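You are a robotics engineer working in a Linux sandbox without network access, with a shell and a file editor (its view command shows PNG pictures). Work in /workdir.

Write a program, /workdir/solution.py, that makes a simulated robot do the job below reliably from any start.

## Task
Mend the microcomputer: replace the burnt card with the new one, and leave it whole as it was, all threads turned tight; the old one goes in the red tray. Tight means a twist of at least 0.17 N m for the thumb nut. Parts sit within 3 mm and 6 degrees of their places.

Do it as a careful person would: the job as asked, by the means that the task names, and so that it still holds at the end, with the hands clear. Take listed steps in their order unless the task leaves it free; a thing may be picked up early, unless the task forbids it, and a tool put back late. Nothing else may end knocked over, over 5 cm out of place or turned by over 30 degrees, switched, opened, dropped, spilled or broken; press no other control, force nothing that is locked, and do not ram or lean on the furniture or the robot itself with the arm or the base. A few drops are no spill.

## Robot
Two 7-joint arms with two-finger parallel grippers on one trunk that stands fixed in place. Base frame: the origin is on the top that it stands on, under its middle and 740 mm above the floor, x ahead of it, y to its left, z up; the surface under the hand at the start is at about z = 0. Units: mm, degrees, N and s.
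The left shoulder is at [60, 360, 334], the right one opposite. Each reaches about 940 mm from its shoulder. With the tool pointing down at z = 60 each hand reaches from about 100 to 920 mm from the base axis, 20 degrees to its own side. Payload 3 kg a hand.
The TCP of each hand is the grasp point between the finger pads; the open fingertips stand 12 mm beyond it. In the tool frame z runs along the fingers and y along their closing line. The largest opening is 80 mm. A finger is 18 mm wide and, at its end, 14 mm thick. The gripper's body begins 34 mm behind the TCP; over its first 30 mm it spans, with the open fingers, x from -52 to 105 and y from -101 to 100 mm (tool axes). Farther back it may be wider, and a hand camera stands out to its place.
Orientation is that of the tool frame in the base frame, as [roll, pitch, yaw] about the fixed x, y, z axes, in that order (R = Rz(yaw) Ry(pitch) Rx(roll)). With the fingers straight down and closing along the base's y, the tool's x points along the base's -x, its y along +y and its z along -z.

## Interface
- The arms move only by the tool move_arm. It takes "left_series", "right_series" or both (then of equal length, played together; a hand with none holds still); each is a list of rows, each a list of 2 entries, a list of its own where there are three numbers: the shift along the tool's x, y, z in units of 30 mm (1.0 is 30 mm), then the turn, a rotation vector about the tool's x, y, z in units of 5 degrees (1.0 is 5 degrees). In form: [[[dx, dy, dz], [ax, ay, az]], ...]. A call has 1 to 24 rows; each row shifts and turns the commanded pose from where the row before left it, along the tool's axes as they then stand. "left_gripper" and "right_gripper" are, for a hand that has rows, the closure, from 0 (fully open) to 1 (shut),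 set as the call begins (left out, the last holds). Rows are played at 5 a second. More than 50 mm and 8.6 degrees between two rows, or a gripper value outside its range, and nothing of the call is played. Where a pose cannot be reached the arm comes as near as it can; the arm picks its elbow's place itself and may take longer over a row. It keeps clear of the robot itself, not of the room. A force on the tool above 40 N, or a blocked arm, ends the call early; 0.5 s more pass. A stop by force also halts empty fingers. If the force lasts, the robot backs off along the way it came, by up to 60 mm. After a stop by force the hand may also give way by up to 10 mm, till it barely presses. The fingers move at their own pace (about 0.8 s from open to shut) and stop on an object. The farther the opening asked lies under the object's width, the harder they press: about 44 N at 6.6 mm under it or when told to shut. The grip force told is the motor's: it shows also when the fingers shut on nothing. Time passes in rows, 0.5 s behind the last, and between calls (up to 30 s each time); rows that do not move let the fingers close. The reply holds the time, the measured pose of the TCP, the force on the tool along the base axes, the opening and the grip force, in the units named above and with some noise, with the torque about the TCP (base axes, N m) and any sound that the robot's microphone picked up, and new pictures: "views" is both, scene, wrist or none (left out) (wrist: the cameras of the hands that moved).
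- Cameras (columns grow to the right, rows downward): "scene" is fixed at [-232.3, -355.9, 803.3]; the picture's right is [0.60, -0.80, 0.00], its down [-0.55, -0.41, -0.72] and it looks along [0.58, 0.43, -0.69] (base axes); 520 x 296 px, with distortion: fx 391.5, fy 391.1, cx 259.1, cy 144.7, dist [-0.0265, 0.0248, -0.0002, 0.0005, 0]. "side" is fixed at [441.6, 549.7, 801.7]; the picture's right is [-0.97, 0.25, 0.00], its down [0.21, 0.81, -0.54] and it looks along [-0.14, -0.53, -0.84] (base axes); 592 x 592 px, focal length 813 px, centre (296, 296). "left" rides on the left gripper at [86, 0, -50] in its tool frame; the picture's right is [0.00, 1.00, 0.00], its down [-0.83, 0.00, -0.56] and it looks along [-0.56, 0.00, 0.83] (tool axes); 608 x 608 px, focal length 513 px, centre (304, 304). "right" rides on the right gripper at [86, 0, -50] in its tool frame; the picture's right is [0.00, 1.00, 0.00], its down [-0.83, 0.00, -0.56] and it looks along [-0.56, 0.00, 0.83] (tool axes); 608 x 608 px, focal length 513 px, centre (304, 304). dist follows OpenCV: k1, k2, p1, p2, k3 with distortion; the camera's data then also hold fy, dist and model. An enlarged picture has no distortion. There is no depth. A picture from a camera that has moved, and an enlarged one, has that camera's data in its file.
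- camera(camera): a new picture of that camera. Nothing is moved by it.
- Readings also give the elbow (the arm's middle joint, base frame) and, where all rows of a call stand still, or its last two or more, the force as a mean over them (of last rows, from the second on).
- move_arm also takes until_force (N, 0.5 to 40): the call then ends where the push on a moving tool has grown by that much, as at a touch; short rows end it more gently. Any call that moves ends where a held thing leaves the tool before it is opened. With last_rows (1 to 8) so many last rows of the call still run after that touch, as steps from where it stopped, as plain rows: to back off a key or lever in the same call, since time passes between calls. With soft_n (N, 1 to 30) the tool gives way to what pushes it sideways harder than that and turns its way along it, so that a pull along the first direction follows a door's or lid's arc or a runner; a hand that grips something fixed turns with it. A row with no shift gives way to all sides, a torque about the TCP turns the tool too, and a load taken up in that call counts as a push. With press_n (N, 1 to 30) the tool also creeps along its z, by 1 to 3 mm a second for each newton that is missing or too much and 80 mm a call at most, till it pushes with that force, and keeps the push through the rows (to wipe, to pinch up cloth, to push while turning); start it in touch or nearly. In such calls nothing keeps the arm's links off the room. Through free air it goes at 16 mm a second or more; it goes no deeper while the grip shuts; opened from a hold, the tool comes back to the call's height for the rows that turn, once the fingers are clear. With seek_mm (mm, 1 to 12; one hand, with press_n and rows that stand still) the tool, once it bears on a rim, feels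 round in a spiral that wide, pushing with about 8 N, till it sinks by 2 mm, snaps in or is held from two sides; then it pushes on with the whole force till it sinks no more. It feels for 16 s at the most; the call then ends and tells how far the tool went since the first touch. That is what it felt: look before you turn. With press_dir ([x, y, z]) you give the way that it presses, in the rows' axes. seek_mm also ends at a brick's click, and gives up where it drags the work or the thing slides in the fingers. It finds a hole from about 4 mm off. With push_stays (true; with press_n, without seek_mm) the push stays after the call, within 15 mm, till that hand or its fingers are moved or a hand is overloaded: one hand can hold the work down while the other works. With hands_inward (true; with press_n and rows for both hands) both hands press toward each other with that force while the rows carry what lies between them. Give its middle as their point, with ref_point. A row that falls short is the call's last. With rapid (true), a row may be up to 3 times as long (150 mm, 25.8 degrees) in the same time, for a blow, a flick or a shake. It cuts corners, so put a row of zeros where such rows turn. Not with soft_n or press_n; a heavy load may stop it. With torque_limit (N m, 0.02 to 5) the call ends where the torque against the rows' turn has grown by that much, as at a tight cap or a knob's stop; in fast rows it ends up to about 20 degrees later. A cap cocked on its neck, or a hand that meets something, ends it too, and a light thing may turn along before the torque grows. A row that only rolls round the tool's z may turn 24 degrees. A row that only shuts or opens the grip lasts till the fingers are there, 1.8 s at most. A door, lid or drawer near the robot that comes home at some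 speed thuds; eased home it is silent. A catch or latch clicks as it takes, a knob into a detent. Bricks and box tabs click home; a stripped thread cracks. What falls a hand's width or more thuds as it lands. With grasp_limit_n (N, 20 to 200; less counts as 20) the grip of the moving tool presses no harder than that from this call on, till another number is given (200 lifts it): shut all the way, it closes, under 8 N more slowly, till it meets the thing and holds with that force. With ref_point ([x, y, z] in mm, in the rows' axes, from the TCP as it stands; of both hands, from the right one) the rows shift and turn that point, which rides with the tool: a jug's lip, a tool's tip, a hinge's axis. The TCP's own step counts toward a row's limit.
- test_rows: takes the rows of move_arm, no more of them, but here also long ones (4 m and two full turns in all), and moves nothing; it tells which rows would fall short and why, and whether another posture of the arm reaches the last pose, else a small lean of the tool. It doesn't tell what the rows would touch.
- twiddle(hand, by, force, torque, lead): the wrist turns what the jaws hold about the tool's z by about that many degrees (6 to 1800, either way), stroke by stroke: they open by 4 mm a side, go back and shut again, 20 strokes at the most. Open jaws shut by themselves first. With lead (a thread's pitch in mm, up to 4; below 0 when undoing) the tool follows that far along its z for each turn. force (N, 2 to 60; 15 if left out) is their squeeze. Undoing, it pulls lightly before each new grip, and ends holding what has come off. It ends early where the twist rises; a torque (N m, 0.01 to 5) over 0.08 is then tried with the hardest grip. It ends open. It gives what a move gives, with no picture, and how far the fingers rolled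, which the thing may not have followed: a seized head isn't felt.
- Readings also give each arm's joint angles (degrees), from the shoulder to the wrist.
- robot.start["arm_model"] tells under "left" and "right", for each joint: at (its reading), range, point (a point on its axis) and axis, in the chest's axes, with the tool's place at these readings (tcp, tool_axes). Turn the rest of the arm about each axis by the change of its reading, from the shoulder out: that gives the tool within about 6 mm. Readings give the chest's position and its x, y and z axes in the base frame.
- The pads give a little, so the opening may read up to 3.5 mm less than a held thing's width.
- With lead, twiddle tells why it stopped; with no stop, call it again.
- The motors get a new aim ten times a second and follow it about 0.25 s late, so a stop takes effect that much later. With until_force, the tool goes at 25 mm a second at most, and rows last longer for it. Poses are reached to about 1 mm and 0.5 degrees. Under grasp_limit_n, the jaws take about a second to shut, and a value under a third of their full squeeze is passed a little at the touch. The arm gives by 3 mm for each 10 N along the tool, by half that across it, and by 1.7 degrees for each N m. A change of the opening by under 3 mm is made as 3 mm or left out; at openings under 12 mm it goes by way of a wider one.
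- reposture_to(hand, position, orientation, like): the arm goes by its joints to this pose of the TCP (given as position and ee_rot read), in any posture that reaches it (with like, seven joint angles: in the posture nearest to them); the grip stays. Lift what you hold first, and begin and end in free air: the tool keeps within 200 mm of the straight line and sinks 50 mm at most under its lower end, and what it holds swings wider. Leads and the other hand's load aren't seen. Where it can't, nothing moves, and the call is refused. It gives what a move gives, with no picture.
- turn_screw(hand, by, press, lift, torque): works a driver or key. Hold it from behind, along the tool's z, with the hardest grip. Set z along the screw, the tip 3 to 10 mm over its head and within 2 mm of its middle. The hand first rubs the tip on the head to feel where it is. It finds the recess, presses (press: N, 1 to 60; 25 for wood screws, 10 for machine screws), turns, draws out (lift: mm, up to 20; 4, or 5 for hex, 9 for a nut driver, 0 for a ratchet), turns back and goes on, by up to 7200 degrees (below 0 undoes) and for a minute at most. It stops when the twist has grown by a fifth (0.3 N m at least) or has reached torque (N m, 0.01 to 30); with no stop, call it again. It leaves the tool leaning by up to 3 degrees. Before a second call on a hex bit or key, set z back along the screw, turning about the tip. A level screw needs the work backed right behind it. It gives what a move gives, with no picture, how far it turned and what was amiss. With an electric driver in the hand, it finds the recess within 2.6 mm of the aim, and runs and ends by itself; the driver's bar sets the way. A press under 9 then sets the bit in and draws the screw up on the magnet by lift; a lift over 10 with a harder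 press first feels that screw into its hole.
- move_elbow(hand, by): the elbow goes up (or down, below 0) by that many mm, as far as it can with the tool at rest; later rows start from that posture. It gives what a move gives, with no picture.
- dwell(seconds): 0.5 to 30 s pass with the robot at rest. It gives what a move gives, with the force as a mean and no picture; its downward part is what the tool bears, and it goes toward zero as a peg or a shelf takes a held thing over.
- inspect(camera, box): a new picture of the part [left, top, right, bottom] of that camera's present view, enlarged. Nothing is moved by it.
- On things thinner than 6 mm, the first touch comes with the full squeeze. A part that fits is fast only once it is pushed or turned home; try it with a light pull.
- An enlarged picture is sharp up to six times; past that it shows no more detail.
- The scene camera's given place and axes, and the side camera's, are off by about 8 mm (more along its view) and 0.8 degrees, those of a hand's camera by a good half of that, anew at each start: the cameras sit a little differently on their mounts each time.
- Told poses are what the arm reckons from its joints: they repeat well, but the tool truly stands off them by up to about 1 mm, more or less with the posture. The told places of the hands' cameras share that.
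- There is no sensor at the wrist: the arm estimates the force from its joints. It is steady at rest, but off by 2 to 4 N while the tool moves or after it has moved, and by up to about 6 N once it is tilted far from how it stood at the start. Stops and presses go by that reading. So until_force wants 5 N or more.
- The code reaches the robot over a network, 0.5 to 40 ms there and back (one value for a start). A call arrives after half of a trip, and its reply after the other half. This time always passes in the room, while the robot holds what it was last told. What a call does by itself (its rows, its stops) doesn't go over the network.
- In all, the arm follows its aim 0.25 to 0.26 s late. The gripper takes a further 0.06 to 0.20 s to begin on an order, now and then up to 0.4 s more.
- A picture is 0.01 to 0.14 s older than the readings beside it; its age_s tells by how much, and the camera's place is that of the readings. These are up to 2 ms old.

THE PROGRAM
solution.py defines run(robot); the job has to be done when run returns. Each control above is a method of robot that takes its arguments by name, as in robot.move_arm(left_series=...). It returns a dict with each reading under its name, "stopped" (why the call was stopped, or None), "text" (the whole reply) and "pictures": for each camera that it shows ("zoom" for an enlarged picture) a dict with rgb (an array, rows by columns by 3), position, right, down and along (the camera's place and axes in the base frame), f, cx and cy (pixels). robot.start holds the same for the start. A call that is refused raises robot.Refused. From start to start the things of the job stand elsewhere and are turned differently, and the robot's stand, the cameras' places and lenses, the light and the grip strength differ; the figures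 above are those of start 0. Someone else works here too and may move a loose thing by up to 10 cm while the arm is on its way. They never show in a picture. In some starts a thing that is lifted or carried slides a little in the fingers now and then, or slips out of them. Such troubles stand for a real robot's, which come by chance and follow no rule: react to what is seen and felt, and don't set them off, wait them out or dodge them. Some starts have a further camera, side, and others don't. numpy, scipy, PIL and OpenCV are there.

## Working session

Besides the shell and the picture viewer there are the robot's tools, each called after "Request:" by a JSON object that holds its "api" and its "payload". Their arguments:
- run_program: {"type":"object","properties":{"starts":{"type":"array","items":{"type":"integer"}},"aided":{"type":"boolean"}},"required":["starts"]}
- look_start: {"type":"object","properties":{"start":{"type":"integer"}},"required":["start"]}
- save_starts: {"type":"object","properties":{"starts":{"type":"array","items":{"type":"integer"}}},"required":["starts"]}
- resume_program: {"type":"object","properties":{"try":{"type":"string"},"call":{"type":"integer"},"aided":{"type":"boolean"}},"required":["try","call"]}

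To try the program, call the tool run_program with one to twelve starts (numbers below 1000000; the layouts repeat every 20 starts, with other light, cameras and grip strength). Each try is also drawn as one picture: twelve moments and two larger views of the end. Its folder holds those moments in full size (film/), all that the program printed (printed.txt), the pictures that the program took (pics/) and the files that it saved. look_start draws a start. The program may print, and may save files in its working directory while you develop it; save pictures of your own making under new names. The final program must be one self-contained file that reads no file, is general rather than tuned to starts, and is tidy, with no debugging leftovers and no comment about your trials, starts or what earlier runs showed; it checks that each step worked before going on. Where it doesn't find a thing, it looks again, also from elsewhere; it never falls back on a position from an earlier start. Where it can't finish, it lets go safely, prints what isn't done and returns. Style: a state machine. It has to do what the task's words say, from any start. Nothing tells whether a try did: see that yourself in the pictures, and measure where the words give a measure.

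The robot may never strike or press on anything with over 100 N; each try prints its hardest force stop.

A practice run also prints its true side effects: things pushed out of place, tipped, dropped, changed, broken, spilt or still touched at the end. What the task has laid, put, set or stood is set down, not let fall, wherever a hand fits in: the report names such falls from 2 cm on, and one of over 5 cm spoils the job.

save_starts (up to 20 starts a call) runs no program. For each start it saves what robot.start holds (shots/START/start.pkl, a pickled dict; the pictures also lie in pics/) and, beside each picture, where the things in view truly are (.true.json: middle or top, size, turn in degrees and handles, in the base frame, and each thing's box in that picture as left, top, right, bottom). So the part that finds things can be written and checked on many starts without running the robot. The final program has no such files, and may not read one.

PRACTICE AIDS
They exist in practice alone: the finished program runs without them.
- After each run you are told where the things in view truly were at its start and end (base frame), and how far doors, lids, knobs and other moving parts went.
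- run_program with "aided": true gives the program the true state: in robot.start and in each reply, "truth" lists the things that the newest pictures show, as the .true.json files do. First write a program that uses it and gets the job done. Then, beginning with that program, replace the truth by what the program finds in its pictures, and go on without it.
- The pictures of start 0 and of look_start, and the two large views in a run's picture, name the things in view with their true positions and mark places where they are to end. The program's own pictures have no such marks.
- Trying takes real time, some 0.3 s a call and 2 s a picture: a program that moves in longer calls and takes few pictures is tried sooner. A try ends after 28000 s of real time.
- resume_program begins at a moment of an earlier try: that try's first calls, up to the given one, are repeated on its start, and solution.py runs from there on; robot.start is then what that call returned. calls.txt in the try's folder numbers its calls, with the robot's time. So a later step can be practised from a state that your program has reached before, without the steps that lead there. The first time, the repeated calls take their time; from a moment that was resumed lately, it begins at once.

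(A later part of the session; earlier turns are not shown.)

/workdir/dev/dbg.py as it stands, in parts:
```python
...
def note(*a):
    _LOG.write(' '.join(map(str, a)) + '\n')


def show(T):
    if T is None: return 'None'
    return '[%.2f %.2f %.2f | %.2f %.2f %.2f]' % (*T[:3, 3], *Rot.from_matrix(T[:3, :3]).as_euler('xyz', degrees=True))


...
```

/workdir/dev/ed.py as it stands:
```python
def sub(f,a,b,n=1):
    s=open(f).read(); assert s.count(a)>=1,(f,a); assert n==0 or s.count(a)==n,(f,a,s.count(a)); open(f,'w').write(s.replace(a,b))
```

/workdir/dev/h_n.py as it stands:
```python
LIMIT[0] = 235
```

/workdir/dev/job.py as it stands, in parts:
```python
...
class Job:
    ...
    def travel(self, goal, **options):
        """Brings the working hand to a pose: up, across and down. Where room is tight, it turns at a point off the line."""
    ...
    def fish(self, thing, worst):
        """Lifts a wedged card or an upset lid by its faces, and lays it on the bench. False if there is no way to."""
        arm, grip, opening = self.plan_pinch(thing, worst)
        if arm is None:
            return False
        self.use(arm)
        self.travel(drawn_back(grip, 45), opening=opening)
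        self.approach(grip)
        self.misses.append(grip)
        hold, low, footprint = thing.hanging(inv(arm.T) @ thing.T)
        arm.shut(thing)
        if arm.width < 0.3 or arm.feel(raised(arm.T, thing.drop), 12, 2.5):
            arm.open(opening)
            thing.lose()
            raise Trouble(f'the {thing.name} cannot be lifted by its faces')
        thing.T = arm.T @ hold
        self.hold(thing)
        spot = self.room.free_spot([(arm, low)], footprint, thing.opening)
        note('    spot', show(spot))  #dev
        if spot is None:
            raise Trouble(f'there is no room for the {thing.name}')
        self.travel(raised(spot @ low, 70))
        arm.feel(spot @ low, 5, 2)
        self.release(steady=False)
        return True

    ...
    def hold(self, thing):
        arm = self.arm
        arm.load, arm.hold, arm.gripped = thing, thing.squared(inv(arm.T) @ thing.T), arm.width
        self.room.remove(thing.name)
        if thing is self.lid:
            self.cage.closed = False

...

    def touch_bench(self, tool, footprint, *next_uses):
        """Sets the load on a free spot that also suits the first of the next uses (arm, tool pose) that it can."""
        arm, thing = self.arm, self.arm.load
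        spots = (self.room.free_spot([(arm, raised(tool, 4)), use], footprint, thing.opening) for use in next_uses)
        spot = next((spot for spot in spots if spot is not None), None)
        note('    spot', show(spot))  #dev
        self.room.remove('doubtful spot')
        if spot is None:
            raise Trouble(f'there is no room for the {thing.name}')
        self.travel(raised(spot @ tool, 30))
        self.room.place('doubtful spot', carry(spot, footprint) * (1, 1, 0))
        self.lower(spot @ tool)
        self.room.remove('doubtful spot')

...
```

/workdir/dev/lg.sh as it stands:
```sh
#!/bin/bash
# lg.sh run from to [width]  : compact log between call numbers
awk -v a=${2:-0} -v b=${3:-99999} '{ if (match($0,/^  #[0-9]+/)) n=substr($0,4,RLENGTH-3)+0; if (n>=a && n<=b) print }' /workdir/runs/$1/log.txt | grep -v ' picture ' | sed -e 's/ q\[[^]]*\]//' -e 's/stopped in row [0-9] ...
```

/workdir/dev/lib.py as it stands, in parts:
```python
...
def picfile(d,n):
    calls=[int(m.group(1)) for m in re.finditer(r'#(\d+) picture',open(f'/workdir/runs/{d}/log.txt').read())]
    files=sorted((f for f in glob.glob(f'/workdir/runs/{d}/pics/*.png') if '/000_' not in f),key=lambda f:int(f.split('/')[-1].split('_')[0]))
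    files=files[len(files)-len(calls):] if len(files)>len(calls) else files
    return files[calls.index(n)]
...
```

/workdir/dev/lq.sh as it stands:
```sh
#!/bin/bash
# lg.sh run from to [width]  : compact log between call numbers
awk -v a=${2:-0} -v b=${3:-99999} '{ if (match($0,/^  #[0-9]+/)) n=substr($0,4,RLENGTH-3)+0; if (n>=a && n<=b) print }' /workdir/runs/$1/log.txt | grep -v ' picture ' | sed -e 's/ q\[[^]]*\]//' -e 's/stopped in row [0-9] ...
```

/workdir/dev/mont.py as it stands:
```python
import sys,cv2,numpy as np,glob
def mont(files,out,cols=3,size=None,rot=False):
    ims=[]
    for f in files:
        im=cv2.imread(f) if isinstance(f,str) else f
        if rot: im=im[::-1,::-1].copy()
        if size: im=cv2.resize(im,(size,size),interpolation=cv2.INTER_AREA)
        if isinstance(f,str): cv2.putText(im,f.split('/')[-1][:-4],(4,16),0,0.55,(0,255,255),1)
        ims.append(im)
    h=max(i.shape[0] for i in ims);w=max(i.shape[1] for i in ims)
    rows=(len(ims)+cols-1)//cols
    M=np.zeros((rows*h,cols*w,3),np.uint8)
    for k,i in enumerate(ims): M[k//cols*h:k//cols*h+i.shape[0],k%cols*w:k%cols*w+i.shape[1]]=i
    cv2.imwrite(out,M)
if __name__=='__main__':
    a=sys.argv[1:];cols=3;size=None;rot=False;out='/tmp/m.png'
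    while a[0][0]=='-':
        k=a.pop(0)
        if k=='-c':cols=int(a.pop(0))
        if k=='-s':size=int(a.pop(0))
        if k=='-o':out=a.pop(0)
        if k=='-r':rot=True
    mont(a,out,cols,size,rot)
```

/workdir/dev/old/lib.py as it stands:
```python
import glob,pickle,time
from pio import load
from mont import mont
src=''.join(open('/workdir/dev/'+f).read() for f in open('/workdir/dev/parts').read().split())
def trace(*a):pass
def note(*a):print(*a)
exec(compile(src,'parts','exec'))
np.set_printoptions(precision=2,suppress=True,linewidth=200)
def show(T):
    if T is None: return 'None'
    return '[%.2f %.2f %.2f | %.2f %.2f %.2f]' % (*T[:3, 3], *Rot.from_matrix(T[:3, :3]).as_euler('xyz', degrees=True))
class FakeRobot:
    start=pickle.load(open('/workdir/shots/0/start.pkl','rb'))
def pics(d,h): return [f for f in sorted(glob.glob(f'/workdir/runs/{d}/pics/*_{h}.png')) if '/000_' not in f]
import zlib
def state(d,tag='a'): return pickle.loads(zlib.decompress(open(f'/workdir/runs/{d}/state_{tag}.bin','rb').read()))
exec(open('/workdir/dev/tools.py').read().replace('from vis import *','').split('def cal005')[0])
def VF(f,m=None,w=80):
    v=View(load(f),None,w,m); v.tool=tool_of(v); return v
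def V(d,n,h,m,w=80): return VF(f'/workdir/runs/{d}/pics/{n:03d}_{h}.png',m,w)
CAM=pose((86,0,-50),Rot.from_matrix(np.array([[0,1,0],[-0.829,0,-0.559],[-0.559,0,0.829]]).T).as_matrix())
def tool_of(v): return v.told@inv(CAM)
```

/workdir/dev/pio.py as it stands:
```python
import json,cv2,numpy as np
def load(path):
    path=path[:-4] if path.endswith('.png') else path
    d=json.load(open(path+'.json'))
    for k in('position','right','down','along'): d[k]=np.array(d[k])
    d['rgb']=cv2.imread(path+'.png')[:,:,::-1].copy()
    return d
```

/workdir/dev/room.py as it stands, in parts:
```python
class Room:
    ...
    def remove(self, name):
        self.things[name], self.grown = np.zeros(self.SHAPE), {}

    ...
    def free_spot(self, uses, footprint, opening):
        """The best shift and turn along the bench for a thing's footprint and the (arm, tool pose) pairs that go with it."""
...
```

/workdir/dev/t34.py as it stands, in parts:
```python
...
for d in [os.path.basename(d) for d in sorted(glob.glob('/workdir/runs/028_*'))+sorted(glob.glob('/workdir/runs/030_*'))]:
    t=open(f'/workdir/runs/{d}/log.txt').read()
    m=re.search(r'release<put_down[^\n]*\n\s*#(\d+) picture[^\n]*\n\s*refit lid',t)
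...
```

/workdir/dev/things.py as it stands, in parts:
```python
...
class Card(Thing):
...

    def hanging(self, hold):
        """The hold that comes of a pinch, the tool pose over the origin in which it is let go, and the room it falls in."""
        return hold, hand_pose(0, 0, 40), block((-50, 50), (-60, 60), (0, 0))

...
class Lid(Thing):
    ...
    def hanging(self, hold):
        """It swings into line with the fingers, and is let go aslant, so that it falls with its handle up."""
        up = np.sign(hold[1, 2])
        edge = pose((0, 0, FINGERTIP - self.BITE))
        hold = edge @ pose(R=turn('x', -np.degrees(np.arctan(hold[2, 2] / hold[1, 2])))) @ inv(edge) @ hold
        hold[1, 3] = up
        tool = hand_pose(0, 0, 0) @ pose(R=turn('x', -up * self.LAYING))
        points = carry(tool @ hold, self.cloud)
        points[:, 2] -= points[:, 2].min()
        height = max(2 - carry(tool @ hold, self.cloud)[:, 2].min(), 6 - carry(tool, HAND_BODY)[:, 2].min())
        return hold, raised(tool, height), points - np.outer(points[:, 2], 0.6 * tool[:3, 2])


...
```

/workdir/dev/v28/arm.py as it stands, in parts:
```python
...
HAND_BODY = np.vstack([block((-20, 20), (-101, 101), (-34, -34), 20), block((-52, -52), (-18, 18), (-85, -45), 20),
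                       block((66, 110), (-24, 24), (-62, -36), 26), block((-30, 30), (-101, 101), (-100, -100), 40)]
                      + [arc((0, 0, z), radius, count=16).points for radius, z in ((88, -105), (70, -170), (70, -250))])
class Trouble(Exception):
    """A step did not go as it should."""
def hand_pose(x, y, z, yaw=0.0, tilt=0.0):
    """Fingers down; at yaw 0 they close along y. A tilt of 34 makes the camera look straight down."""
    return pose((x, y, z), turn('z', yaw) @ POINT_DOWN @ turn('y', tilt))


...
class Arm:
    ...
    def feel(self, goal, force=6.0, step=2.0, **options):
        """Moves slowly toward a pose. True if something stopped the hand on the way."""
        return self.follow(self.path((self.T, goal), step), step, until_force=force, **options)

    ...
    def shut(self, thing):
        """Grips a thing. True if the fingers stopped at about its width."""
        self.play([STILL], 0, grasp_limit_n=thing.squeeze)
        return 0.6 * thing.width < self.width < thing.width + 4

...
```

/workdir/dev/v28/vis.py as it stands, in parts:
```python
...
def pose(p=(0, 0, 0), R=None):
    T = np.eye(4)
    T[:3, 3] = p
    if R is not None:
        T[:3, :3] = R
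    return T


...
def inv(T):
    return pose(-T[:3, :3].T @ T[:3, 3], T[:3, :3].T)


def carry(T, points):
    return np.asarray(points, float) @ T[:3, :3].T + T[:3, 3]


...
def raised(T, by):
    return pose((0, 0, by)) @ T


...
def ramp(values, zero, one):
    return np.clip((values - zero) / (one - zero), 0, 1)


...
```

View /workdir/runs/032_start158/film.png

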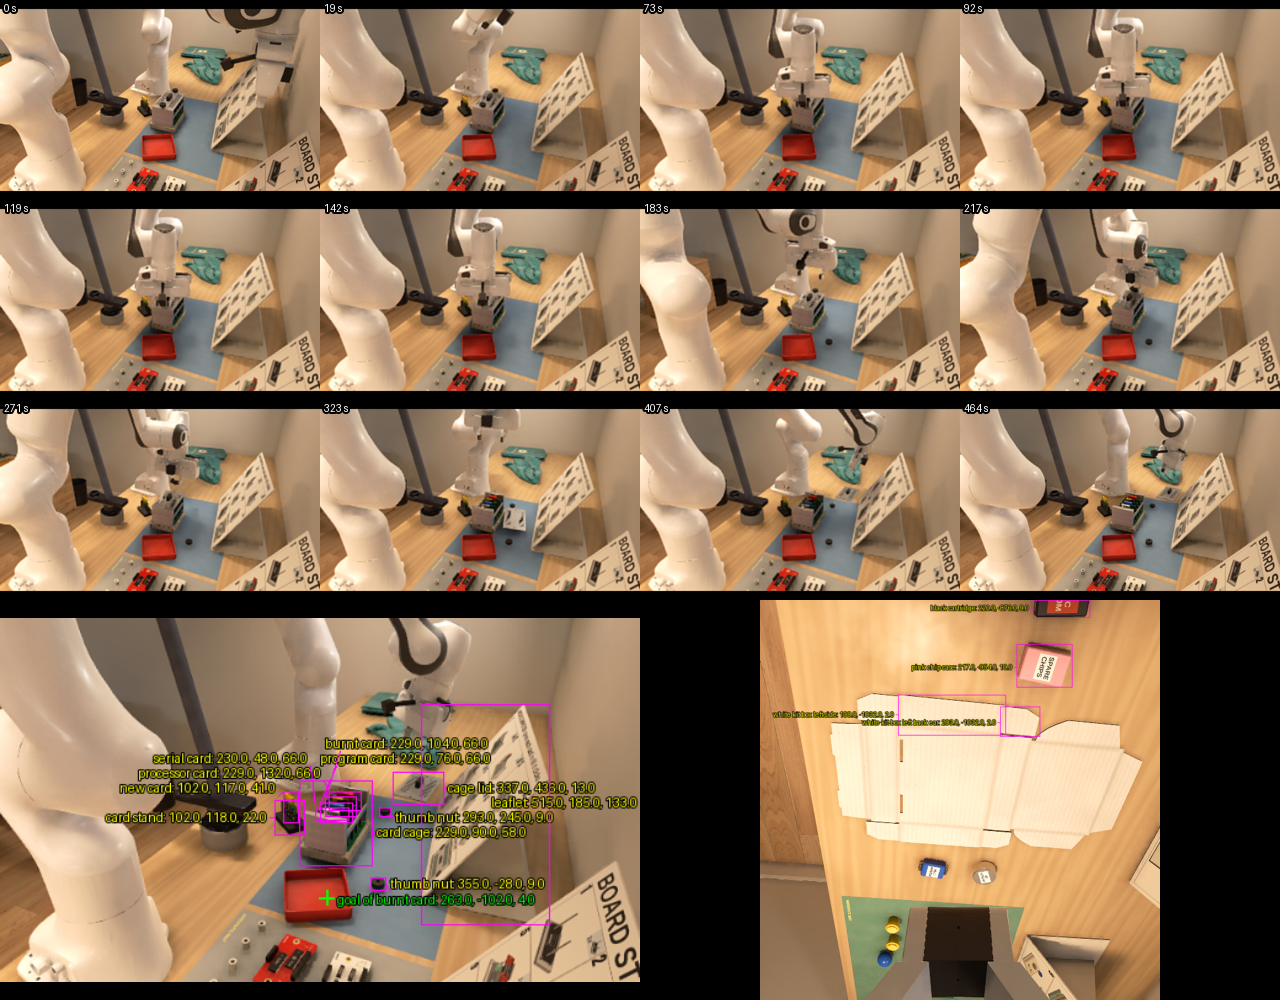

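```bash
cd /workdir/runs; grep -B3 -A0 -E "[LR] drag<" */log.txt | grep -E "[LR] drag<|feel<drag" | sed -e 's/ q\[[^]]*\]//' -e 's/\/log.txt//' -e 's/the force on the tool changed by as much as was asked[^|]*/TOUCH/' -e 's/stops so far: [0-9]*, the hardest at [0-9]* N//' | cut -c1-230 | tail -40; grep -h "^    drag" */log.txt | tail -20; sed -n '/#211/p' 032_start158/log.txt; grep -n "^ *21[01] " 032_start158/calls.txt | cut -c1-600
```

```text
022_start95-  #243 t500.1 L feel<drag<take p[84.0 -121.3 28.6] y-270.2 F[-0.3, -0.6, 3.2] T0.15 w11.6 
022_start95-  #244 t502.8 L feel<drag<take p[83.5 -121.4 17.9] y-270.2 F[-0.7, 1.2, 3.9] T0.1 w11.6 stopped in row 11 (left hand): TOUCH
022_start95:  #245 t505.7 L drag<take<scrap p[64.9 -137.8 17.5] y-270.3 F[-0.9, 3.6, 5.8] T0.14 w11.6 
022_start95-  #267 t579.0 L feel<drag<take p[69.5 -134.7 27.6] y-269.9 F[-0.5, 0.7, 2.8] T0.13 w11.9 
022_start95-  #268 t581.7 L feel<drag<take p[68.4 -135.5 18.0] y-269.9 F[-2.1, 1.0, 4.2] T0.04 w11.9 stopped in row 11 (left hand): TOUCH
022_start95:  #269 t584.6 L drag<take<scrap p[83.5 -114.7 17.9] y-270.0 F[-3.5, -1.1, 5.5] T0.08 w11.9 
022_start95-  #283 t618.3 L feel<drag<take p[81.1 -116.8 28.9] y-269.9 F[0.1, -0.5, 2.8] T0.18 w11.9 
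022_start95-  #284 t621.0 L feel<drag<take p[81.0 -117.0 17.8] y-269.9 F[-0.5, 0.2, 0.8] T0.07 w11.9 stopped in row 11 (left hand): TOUCH
022_start95:  #285 t623.9 L drag<take<scrap p[61.4 -132.5 17.5] y-270.3 F[0.0, 2.8, 5.0] T0.04 w11.9 
022_start96-  #191 t347.2 L feel<drag<take p[216.8 -110.7 33.9] y-59.8 F[0.0, -1.7, 0.3] T0.14 w12.6 
022_start96-  #192 t350.3 L feel<drag<take p[216.4 -110.6 23.7] y-60.4 F[-1.8, -0.6, -0.7] T0.19 w12.6 stopped in row 13 (left hand): TOUCH
022_start96:  #193 t353.8 L drag<take<scrap p[183.1 -119.4 23.4] y-80.0 F[1.4, 0.5, 3.3] T0.05 w12.2 
022_start96-  #250 t472.9 R feel<drag<take p[143.7 135.2 32.9] y239.9 F[2.0, -1.0, -0.6] T0.09 w11.5 
022_start96-  #251 t474.4 R feel<drag<take p[143.5 135.2 30.2] y239.9 F[1.8, -1.1, -0.6] T0.06 w11.5 stopped in row 5 (right hand): TOUCH
022_start96:  #252 t479.8 R drag<take<fetch p[110.8 78.8 21.8] y220.1 F[3.6, 0.1, 5.5] T-0.01 w11.5 
025_start118-  #272 t524.6 L feel<drag<take p[492.0 612.2 32.1] y90.0 F[-0.7, -0.5, -0.2] T0.25 w12.2 
025_start118-  #273 t528.3 L feel<drag<take p[492.1 612.2 18.1] y90.0 F[-0.3, 0.9, -0.7] T0.14 w12.2 stopped in row 16 (left hand): TOUCH
025_start118:  #274 t533.6 L drag<take<fetch p[486.8 568.3 17.7] y90.0 F[-2.2, 2.1, 3.5] T0.18 w12.2 
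025_start118-  #284 t555.8 L feel<drag<take p[525.8 545.2 27.2] y-69.6 F[-1.3, -1.5, 0.1] T0.17 w12.0 
025_start118-  #285 t559.0 L feel<drag<take p[526.4 545.6 15.7] y-69.9 F[-2.1, -0.9, -1.1] T0.23 w12.0 stopped in row 14 (left hand): TOUCH
025_start118:  #286 t564.4 L drag<take<fetch p[497.9 510.2 15.6] y-69.8 F[-0.5, 0.8, 4.7] T0.0 w12.0 
025_start127-  #301 t518.7 L feel<drag<take p[331.8 -85.5 37.9] y-109.9 F[-1.5, -2.5, -1.1] T0.19 w11.6 
025_start127-  #302 t521.1 L feel<drag<take p[331.9 -86.1 29.6] y-109.9 F[-0.7, -0.5, -0.1] T0.12 w11.6 stopped in row 9 (left hand): TOUCH
025_start127:  #303 t526.5 L drag<take<fetch p[373.8 -69.0 29.2] y-110.0 F[-3.6, -1.4, 5.8] T-0.05 w11.6 
030_start150-  #188 t343.0 R feel<drag<take p[360.3 256.4 47.8] y19.9 F[0.5, -0.2, 3.6] T0.07 w11.6 
030_start150-  #189 t346.1 R feel<drag<take p[360.7 257.2 37.1] y19.9 F[-0.3, -0.8, 3.3] T0.16 w11.6 stopped in row 13 (right hand): TOUCH
030_start150:  #190 t351.5 R drag<take<park p[303.9 299.3 36.9] y40.3 F[1.2, -3.9, 5.9] T0.03 w11.7 
030_start150-  #204 t374.9 R feel<drag<take p[307.3 325.8 32.8] y100.3 F[1.7, -2.0, 2.7] T0.19 w12.0 
030_start150-  #205 t378.9 R feel<drag<take p[307.8 326.2 17.7] y99.7 F[0.2, 0.5, 2.6] T0.08 w12.0 stopped in row 17 (right hand): TOUCH
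030_start150:  #206 t381.8 R drag<take<park p[279.4 337.7 17.2] y119.8 F[4.8, -1.8, 4.1] T0.3 w11.9 
030_start158-  #768 t1663.2 R feel<drag<take p[366.0 95.8 52.7] y199.9 F[0.5, 0.9, 1.7] T0.22 w12.5 
030_start158-  #769 t1667.0 R feel<drag<take p[366.3 97.9 38.7] y199.8 F[0.0, 0.1, 0.6] T0.27 w12.5 stopped in row 16 (right hand): TOUCH
030_start158:  #770 t1672.3 R drag<take<park p[357.7 165.3 26.7] y199.8 F[1.2, -0.4, 3.3] T0.3 w12.5 
030_start158:  #771 t1677.7 R drag<take<park p[348.5 233.2 14.8] y199.8 F[-0.3, -3.1, 3.0] T0.45 w12.2 
032_start158-  #209 t412.4 L feel<drag<bring_out p[334.5 428.0 52.2] y-0.0 F[0.5, -1.2, -2.1] T-0.08 w12.2 
032_start158-  #210 t415.6 L feel<drag<bring_out p[334.3 427.9 39.5] y0.0 F[0.4, 0.5, -0.4] T0.05 w12.2 stopped in row 13 (left hand): TOUCH
032_start158:  #211 t417.3 L drag<bring_out<take p[336.2 436.5 39.4] y-6.0 F[-2.2, -1.4, 0.8] T-0.14 w12.2  | stopped in row 6 (left hand): the force on the tool passed its limit at 40 N (the readings are from after the stop); the
032_start158-  #225 t441.8 L feel<drag<bring_out p[308.6 435.5 31.9] y-20.0 F[0.7, -0.1, -1.2] T-0.01 w11.8 
032_start158-  #226 t445.3 L feel<drag<bring_out p[308.8 435.7 17.7] y-20.0 F[1.0, -1.0, -1.9] T0.02 w11.8  | stopped in row 15 (left hand): TOUCH
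032_start158:  #227 t446.5 L drag<bring_out<take p[312.3 437.9 17.8] y-20.0 F[0.8, -0.2, -1.0] T-0.06 w11.4  | stopped in row 4 (left hand): the force on the tool passed its limit at 40 N (the readings are from after the stop); th
    drag left 27.9 [216.61 -110.90 26.69 | 180.00 20.00 120.00] [182.20 -119.85 26.69 | 180.00 20.00 100.00]
    drag right 64.4 [143.08 135.49 25.16 | 180.00 0.00 60.00] [110.26 77.86 25.16 | 180.00 0.00 40.00]
    drag left 19.5 [492.06 611.88 24.21 | 180.00 20.00 -90.00] [486.19 567.26 24.21 | 180.00 20.00 -90.00]
    drag left 7.5 [525.71 545.28 19.82 | 180.00 0.00 110.00] [498.31 509.58 19.82 | 180.00 0.00 110.00]
    drag left 12.8 [332.24 -85.35 29.27 | 180.00 0.00 70.00] [373.81 -68.13 29.27 | 180.00 0.00 70.00]
    drag left 106.8 [67.98 -116.16 31.06 | 180.00 0.00 -20.00] [58.42 -139.26 31.06 | 180.00 0.00 -20.00]
    drag left 109.8 [67.98 -116.16 31.06 | 180.00 0.00 -20.00] [58.42 -139.26 31.06 | 180.00 0.00 -20.00]
    drag left 117.4 [76.38 -155.35 34.87 | 180.00 20.00 70.00] [66.81 -178.45 34.87 | 180.00 20.00 70.00]
    drag right 87.6 [360.25 256.93 39.83 | -180.00 0.00 -160.00] [304.71 299.54 39.83 | -180.00 0.00 -140.00]
    drag right 49.0 [307.87 326.54 24.10 | 180.00 20.00 -80.00] [279.95 338.16 24.10 | 180.00 20.00 -60.00]
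    drag right 113.5 [350.13 86.13 66.45 | 180.00 -20.00 -150.00] [331.85 224.93 66.45 | 180.00 -20.00 -150.00]
    drag left 76.1 [334.89 153.56 66.08 | 180.00 -20.00 170.00] [316.41 294.36 66.08 | -180.00 -20.00 -170.00]
    drag left 59.4 [330.60 170.97 65.90 | 180.00 -20.00 170.00] [312.13 311.73 65.90 | -180.00 -20.00 -170.00]
    drag right 80.2 [329.56 154.11 62.43 | 180.00 0.00 -10.00] [311.09 293.34 62.43 | 180.00 0.00 10.00]
    drag left 118.3 [352.64 74.08 66.99 | 180.00 -20.00 160.00] [334.37 212.88 66.99 | 180.00 -20.00 160.00]
    drag left 82.2 [336.82 143.76 66.55 | 180.00 -20.00 160.00] [318.64 284.51 66.55 | -180.00 -20.00 -180.00]
    drag right 117.1 [365.78 96.89 44.59 | 180.00 -20.00 20.00] [347.51 235.69 44.59 | 180.00 -20.00 20.00]
    drag left 31.5 [334.39 428.34 44.20 | 180.00 -20.00 180.00] [336.32 449.90 44.20 | 180.00 -20.00 135.00]
    drag left 34.0 [308.39 435.15 24.22 | 180.00 -20.00 160.00] [345.97 470.52 24.22 | -180.00 -20.00 140.00]
    drag left 38.6 [307.51 375.92 23.95 | 180.00 -20.00 -140.00] [324.59 416.91 23.95 | -180.00 -20.00 -160.00]
  #211 t417.3 L drag<bring_out<take p[336.2 436.5 39.4] y-6.0 F[-2.2, -1.4, 0.8] T-0.14 w12.2 q[-50, 12, 32, 160, -28, 30, 3] stops so far: 1, the hardest at 40 N | stopped in row 6 (left hand): the force on the tool passed its limit at 40 N (the readings are from after the stop); the commanded pose is now the measured one
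210:210 415.6 s move_arm
211:211 417.3 s move_arm
```

```bash
cd /workdir/runs; grep -E "#(20[6-9]|21[0-2]|22[2-8]) " 032_start158/log.txt | sed -e 's/stops so far.*//' -e 's/stopped in.*//' | cut -c1-150; cd ../dev; ./py <<'EOF'
from lib import *
d='032_start158'
ims=[cv2.imread(picfile(d,c)) for c in (205,216,220)]
cv2.imwrite('/workdir/dev/v.png',np.hstack(ims))
EOF
```

```text
  #206 t407.4 L travel<drag<bring_out p[334.3 428.3 150.3] y0.1 F[0.2, -0.7, -2.4] T-0.04 w12.2 q[-74, -35, 70, 161, 33, 58, -37] 
  #207 t408.9 L raise_elbow<travel<drag p[334.4 428.5 150.2] y-0.0 F[0.3, -1.2, -1.1] T-0.09 w12.2 q[-46, -18, 38, 163, 9, 50, -19] left hand out of r
  #208 t410.2 L go<travel<drag p[334.4 428.0 89.1] y0.1 F[-0.6, -1.4, -0.1] T0.02 w12.2 q[-52, -2, 40, 163, -3, 37, -8] 
  #209 t412.4 L feel<drag<bring_out p[334.5 428.0 52.2] y-0.0 F[0.5, -1.2, -2.1] T-0.08 w12.2 q[-52, 8, 36, 162, -19, 31, 3] 
  #210 t415.6 L feel<drag<bring_out p[334.3 427.9 39.5] y0.0 F[0.4, 0.5, -0.4] T0.05 w12.2 q[-51, 11, 33, 161, -24, 30, 6] 
  #211 t417.3 L drag<bring_out<take p[336.2 436.5 39.4] y-6.0 F[-2.2, -1.4, 0.8] T-0.14 w12.2 q[-50, 12, 32, 160, -28, 30, 3] 
  #212 t418.6 L go<drag<bring_out p[335.6 436.2 84.4] y-6.0 F[0.2, -1.1, -2.6] T-0.19 w12.2 q[-52, 0, 38, 163, -9, 36, -10] 
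  #222 t436.4 L travel<drag<bring_out p[308.4 436.2 150.3] y-20.0 F[2.4, 1.0, -4.4] T-0.03 w11.8 q[-69, -44, 71, 167, 37, 58, -59] 
  #223 t438.1 L raise_elbow<travel<drag p[308.2 435.8 149.9] y-20.1 F[1.2, -1.3, -2.1] T-0.14 w11.8 q[-36, -22, 28, 169, 1, 48, -32] left hand out of 
  #224 t439.6 L go<travel<drag p[308.8 435.4 69.9] y-20.1 F[1.2, -2.0, 0.7] T0.0 w11.8 q[-46, -1, 32, 168, -20, 30, -14] 
  #225 t441.8 L feel<drag<bring_out p[308.6 435.5 31.9] y-20.0 F[0.7, -0.1, -1.2] T-0.01 w11.8 q[-45, 10, 26, 165, -41, 27, 1] 
  #226 t445.3 L feel<drag<bring_out p[308.8 435.7 17.7] y-20.0 F[1.0, -1.0, -1.9] T0.02 w11.8 q[-44, 14, 22, 163, -47, 25, 5] 
  #227 t446.5 L drag<bring_out<take p[312.3 437.9 17.8] y-20.0 F[0.8, -0.2, -1.0] T-0.06 w11.4 q[-44, 15, 22, 163, -47, 26, 5] 
  #228 t447.6 L go<drag<bring_out p[311.5 437.8 62.8] y-20.0 F[2.5, -1.5, -1.9] T-0.09 w11.8 q[-47, 1, 31, 167, -25, 29, -11] 
```

View /workdir/dev/v.png

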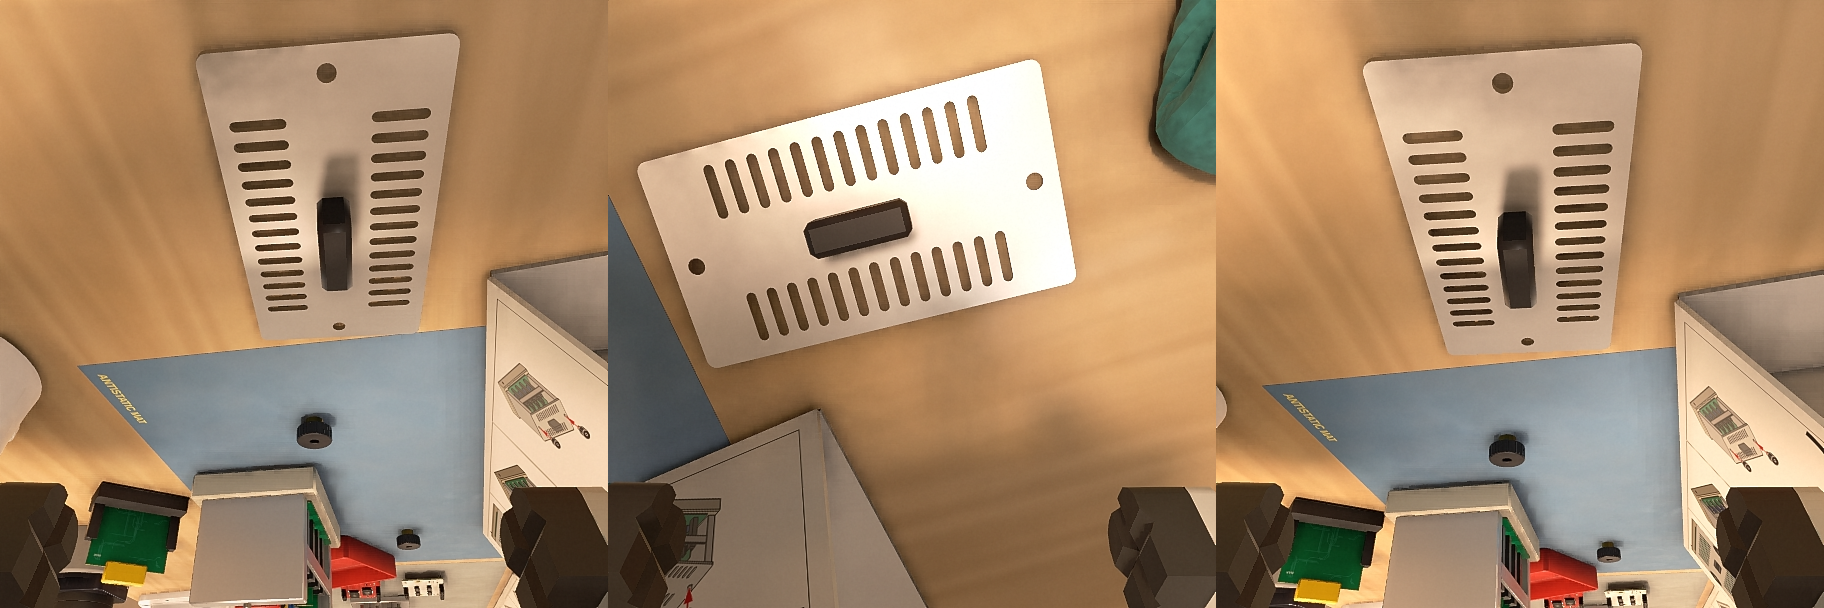

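```bash
cd /workdir/dev; ./py <<'EOF'
from ed import sub
sub('things.py', '''    def hanging(self, hold):
        """The hold that comes of a pinch,''', '''    def scoop(self, hold):
        """The tool's move before it shuts for a pinch."""
        return pose()

    def hanging(self, hold):
        """The hold that comes of a pinch,''')
sub('things.py', '''    def hanging(self, hold):
        """It swings''', '''    def scoop(self, hold):
        """The lower finger tips a slanted plate up first, or shutting would squeeze it out."""
        inward, up = hold[:3, 3] * (0, 1, 1), -np.sign(hold[2, 2]) * hold[:3, 2]
        length = np.linalg.norm(inward)
        return pose(ramp(abs(hold[2, 2]), 0.5, 0.87) * (28 * inward / length + 0.55 * length * up))

    def hanging(self, hold):
        """It swings''')
sub('things.py', '''        points = carry(tool @ hold, self.cloud)
        points[:, 2] -= points[:, 2].min()
        height = max(2 - carry(tool @ hold, self.cloud)[:, 2].min(), 6 - carry(tool, HAND_BODY)[:, 2].min())
        return hold, raised(tool, height), points - np.outer(points[:, 2], 0.6 * tool[:3, 2])
''', '''        tool = raised(tool, 4 - carry(tool, np.vstack([HAND_BODY, carry(hold, self.cloud)]))[:, 2].min())
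        points = carry(tool @ hold, self.cloud)
        return hold, tool, points - np.outer(points[:, 2], 0.6 * tool[:3, 2])
''')
sub('job.py', '''        hold, low, footprint = thing.hanging(inv(arm.T) @ thing.T)
        arm.shut(thing)
''', '''        hold, low, footprint = thing.hanging(inv(arm.T) @ thing.T)
        arm.feel(arm.T @ thing.scoop(inv(arm.T) @ thing.T), 8, 3)
        arm.shut(thing)
''')
sub('job.py', '''        spot = self.room.free_spot([(arm, low)], footprint, thing.opening)
        note('    spot', show(spot))  #dev
        if spot is None:
            raise Trouble(f'there is no room for the {thing.name}')
        self.travel(raised(spot @ low, 70))
''', '''        again = hand_pose(*footprint.mean(0)[:2], 18)
        spot = self.spot_for(low, footprint, (self.usual[thing], again), (arm, again), (arm, low))
        self.travel(raised(spot @ low, 70))
''')
sub('job.py', '''    def touch_bench(self, tool, footprint, *next_uses):
        """Sets the load on a free spot that also suits the first of the next uses (arm, tool pose) that it can."""
        arm, thing = self.arm, self.arm.load
        spots = (self.room.free_spot([(arm, raised(tool, 4)), use], footprint, thing.opening) for use in next_uses)
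        spot = next((spot for spot in spots if spot is not None), None)
        note('    spot', show(spot))  #dev
        self.room.remove('doubtful spot')
        if spot is None:
            raise Trouble(f'there is no room for the {thing.name}')
        self.travel''', '''    def spot_for(self, tool, footprint, *next_uses):
        """A free spot for the load that also suits the first of the next uses (arm, tool pose) that it can."""
        arm, thing = self.arm, self.arm.load
        spots = (self.room.free_spot([(arm, raised(tool, 4)), use], footprint, thing.opening) for use in next_uses)
        spot = next((spot for spot in spots if spot is not None), None)
        note('    spot', show(spot))  #dev
        self.room.remove('doubtful spot')
        if spot is None:
            raise Trouble(f'there is no room for the {thing.name}')
        return spot

    def touch_bench(self, tool, footprint, *next_uses):
        """Sets the load on a free spot. One where it meets something is not chosen the next time."""
        spot = self.spot_for(tool, footprint, *next_uses)
        self.travel''')
EOF
echo 'LIMIT[0] = 225' > h_n.py; python build.py ../runs/030_start158/state_0173.bin h_n.py
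```

```text
2344 lines
```

Request:
{"api": "resume_program", "payload": {"try": "030_start158", "call": 173, "aided": true}}

```text
start 158: the program ran to its end; ended at 430 s after 52 calls; force stops 0; side effects: none; picture: runs/033_start158/film.png
truly, at the start (base frame, mm): cage lid middle [230.0, 90.0, 115.0], turned -90.0 degrees; processor card middle [230.0, 132.0, 66.0], turned -90.0 degrees; new card middle [102.0, 117.0, 41.0], turned -128.0 degrees; program card middle [230.0, 76.0, 66.0], turned -90.0 degrees; serial card middle [230.0, 48.0, 66.0], turned -90.0 degrees; thumb nut middle [230.0, 162.0, 114.0], turned -90.0 degrees; thumb nut middle [230.0, 18.0, 114.0], turned -90.0 degrees; burnt card middle [230.0, 104.0, 66.0], turned -90.0 degrees; red tray top [263.0, -102.0, 4.0], turned 118.0 degrees; leaflet middle [515.0, 185.0, 133.0], turned -85.0 degrees; white rig board middle [373.0, -260.0, 11.0], turned -88.0 degrees; leaflet middle [590.0, -420.0, 133.0], turned -90.0 degrees; red tray middle [263.0, -102.0, 13.0], turned -62.0 degrees; red rig board middle [283.0, -260.0, 11.0], turned -93.0 degrees; nylon spacer middle [211.0, -207.0, 8.0], turned -90.0 degrees
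truly, at the end (base frame, mm): cage lid middle [344.0, 115.0, 13.0], turned -76.0 degrees; processor card middle [229.0, 132.0, 66.0], turned -89.0 degrees; new card middle [102.0, 117.0, 41.0], turned -128.0 degrees; program card middle [229.0, 76.0, 66.0], turned -89.0 degrees; serial card middle [230.0, 48.0, 66.0], turned -89.0 degrees; thumb nut middle [293.0, 245.0, 9.0], turned -58.0 degrees; thumb nut middle [355.0, -28.0, 9.0], turned -30.0 degrees; burnt card middle [229.0, 104.0, 66.0], turned -89.0 degrees; red tray top [263.0, -102.0, 4.0], turned 118.0 degrees; card cage middle [229.0, 90.0, 58.0], turned -89.0 degrees; leaflet middle [515.0, 185.0, 133.0], turned -85.0 degrees; card stand middle [102.0, 118.0, 22.0], turned -128.0 degrees; red tray middle [263.0, -102.0, 13.0], turned -62.0 degrees; teal t-shirt middle [255.0, 790.0, 24.0], its own corners (two of the hem, then the upper outer ends) [[271.0, 781.0, 28.0], [63.0, 824.0, 2.0], [185.0, 892.0, 1.0], [266.0, 888.0, 69.0]], the middle of its top edge [187.0, 943.0, 24.0], 21% lying open; nylon spacer middle [211.0, -207.0, 8.0], turned -90.0 degrees
truly, parts that move: white kit box left side turns from 90 (shut) to 0 (open) degrees: 0 at the start, 0 to 0 on the way, 0 at the end; white kit box left back ear turns from 90 (shut) to 0 (open) degrees: 0 at the start, 0 to 0 on the way, 0 at the end; white kit box left front ear turns from 90 (shut) to 0 (open) degrees: -0 at the start, -0 to -0 on the way, -0 at the end
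put the lid aside: the lid cannot be lifted by its faces
put the lid aside: the lid cannot be lifted by its faces
CRASH RuntimeError('call limit')
```

```bash
cd /workdir/dev; ./lq.sh 033_start158 186 240 160 | grep -v "^File\|^ *~\|\^\^" | head -48
```

```text
#186 t341.8 R go<approach<fish p[308.8 204.7 62.5] y195.2 F[0.5, 0.2, 0.9] T0.08 w35.7 
#187 t343.5 R feel<approach<fish p[311.1 189.4 36.9] y194.7 F[0.7, 0.0, 0.7] T0.16 w35.7 
#188 t344.9 R feel<approach<fish p[311.1 187.0 32.5] y195.2 F[1.1, 0.6, 1.6] T0.04 w35.7 
#189 t348.6 R feel<fish<bring_out p[319.5 160.8 68.6] y195.2 F[1.2, 1.6, 0.5] T0.08 w35.7 
#190 t349.8 R shut<fish<bring_out p[319.5 160.8 68.6] y195.2 F[1.4, 1.3, 0.7] T0.06 w0.0 
#191 t350.9 R open<fish<bring_out p[319.5 160.8 68.5] y195.2 F[1.2, 1.2, 0.7] T0.07 w36.1 
TROUBLE put the lid aside the lid cannot be lifted by its faces
#192 t351.9 R open<back_off p[319.5 160.8 68.5] y195.2 F[1.3, 1.4, 0.7] T0.07 w46.0 
#193 t354.2 R feel<back_off p[319.6 160.8 113.7] y195.2 F[-0.5, 1.4, -0.7] T0.0 w46.0 
STATE put the lid aside call 193
#194 t355.2 R go<rise<travel p[319.4 160.5 149.6] y195.2 F[0.5, 0.0, -0.7] T0.05 w46.0 
#195 t358.4 R travel<views_of<locate p[338.6 116.2 174.8] y120.0 F[-0.2, -0.1, -0.5] T0.05 w80.2 
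#197 t361.0 R travel<views_of<locate p[340.2 119.3 174.6] y200.2 F[-0.1, -0.7, 0.9] T0.17 w80.2 
examine lid [336.68 118.5   24.8 ] 1.49 [349.30 78.86 24.83 | 179.98 0.11 -165.74]
pinch left 44.3 worst 999 36 [376.82 11.15 31.71 | 149.98 0.11 -165.74]
#199 t368.7 R travel<withdraw<use p[228.7 90.0 360.1] y89.1 F[0.0, -0.7, 0.6] T-0.02 w80.2 
#200 t370.9 R swing<stand_by<withdraw p[440.2 -360.6 400.0] y0.1 F[0.4, 0.2, -0.1] T0.14 w80.2 
#201 t374.3 R swing<stand_by<withdraw p[111.5 -948.5 399.9] y-85.0 F[0.7, 0.5, -0.6] T0.15 w80.2 
#202 t377.4 L swing<use<fish p[439.8 359.6 400.1] y-0.1 F[2.2, 0.1, -1.8] T0.01 w80.2 
#203 t379.8 L swing<use<fish p[228.4 89.8 360.0] y-90.7 F[1.7, -2.6, 0.9] T-0.04 w80.2 
#204 t383.8 L travel<fish<bring_out p[382.9 -10.7 149.8] y14.3 F[0.2, -1.7, 0.1] T-0.07 w36.5 
#205 t385.1 L go<travel<fish p[383.0 -11.5 71.2] y14.5 F[2.2, -1.6, 1.0] T-0.04 w36.5 
#206 t386.1 L go<approach<fish p[380.8 -5.6 61.7] y14.5 F[2.8, -2.0, -2.8] T0.06 w36.5 
#207 t387.8 L feel<approach<fish p[377.0 8.4 36.9] y14.2 F[2.6, -1.3, -1.4] T0.13 w36.5 
#208 t389.1 L feel<approach<fish p[376.9 11.2 31.1] y14.2 F[1.4, 0.6, -0.8] T0.17 w36.5 
#209 t392.9 L feel<fish<bring_out p[370.2 38.6 67.6] y14.2 F[0.5, -2.9, -1.8] T-0.22 w36.5 
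#210 t394.2 L shut<fish<bring_out p[370.2 38.6 67.6] y14.2 F[0.4, -2.7, -1.8] T-0.25 w0.0 
#211 t395.4 L open<fish<bring_out p[370.2 38.6 67.6] y14.2 F[0.5, -2.8, -1.8] T-0.23 w36.1 
TROUBLE put the lid aside the lid cannot be lifted by its faces
#212 t396.3 L open<back_off p[370.2 38.6 67.5] y14.2 F[0.4, -2.8, -1.8] T-0.24 w46.0 
#213 t398.7 L feel<back_off p[369.8 39.6 113.1] y14.1 F[1.3, -2.5, -1.3] T-0.08 w46.0 
STATE put the lid aside call 213
#214 t399.7 L go<rise<travel p[369.2 39.2 149.4] y14.1 F[1.2, -0.3, -1.6] T-0.09 w46.0 
#215 t403.2 L travel<views_of<locate p[349.2 82.6 175.0] y-80.4 F[0.8, -1.3, -0.7] T-0.15 w80.2 
#217 t405.8 L travel<views_of<locate p[345.7 78.3 175.6] y0.6 F[0.6, -0.5, -0.5] T-0.07 w80.2 
examine lid [349.3   78.86  24.83] 1.49 [343.49 114.80 24.81 | 179.97 -0.18 -166.90]
pinch right 40.3 worst 999 36 [327.10 185.32 31.74 | 150.03 0.18 13.10]
#219 t413.9 L travel<withdraw<use p[229.6 90.1 360.3] y-91.1 F[0.9, -1.7, -2.4] T0.15 w80.2 
#220 t416.1 L swing<stand_by<withdraw p[440.6 360.4 399.7] y0.1 F[1.6, -0.8, 1.8] T0.01 w80.2 
#221 t419.4 L swing<stand_by<withdraw p[111.5 947.6 400.4] y84.8 F[0.6, -1.8, -1.5] T0.02 w80.2 
#222 t422.6 R swing<use<fish p[440.2 -360.2 399.4] y0.1 F[1.1, -0.1, 0.7] T0.17 w80.2 
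#223 t425.3 R swing<use<fish p[228.6 89.5 359.6] y89.3 F[1.3, -0.2, 0.4] T0.3 w80.2 
#224 t429.0 R travel<fish<bring_out p[321.3 207.1 150.2] y193.5 F[0.8, -0.1, 0.7] T0.13 w36.1 
#225 t430.4 R go<travel<fish p[323.1 208.4 70.6] y193.2 F[-0.5, -0.2, 2.1] T0.16 w36.1 
Traceback (most recent call last):
job.run(d['state'])
state = action(*things) or (names + [None])[names.index(state) + 1]
self.take(thing)
```

```bash
cd /workdir/dev; ls; wc -l vis.py lidvis.py arm.py things.py room.py job.py; grep -n "scoop" *.py
```

```text
_t.py
arm.bak
arm.py
base.py
build.py
build.sh
dbg.py
e1.py
e10.py
e2.py
e3.py
e4.py
e5.py
e6.py
e7.py
e8.py
e9.py
ed.py
h_cards.py
h_drop.py
h_n.py
h_n2.py
h_short.py
h_t1.py
h_tw.py
job.bak
job.bak3
job.py
kin.py
lg.sh
lib.py
lidvis.bak
lidvis.py
lq.sh
mont.py
old
parts
pe.py
pio.py
pm.py
py
room.py
sm.py
t1.py
t10.py
t2.py
t20.py
t21.py
t22.py
t23.py
t24.py
t25.py
t26.py
t27.py
t28.py
t3.py
t30.py
t31.py
t32.py
t33.py
t34.py
t4.py
t5.py
t6.py
t7.py
t8.py
t9.py
things.bak
things.bak2
things.bak3
things.py
tools.py
v.png
v28
vis.bak2
vis.py
vis_old.py
   348 vis.py
   122 lidvis.py
   260 arm.py
   518 things.py
   121 room.py
   852 job.py
  2221 total
_t.py:4:        """The hold that comes of a pinch,''', '''    def scoop(self, hold):
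_t.py:11:        """It swings''', '''    def scoop(self, hold):
_t.py:30:        arm.feel(arm.T @ thing.scoop(inv(arm.T) @ thing.T), 8, 3)
job.py:403:        arm.feel(arm.T @ thing.scoop(inv(arm.T) @ thing.T), 8, 3)
things.py:325:    def scoop(self, hold):
things.py:445:    def scoop(self, hold):
```

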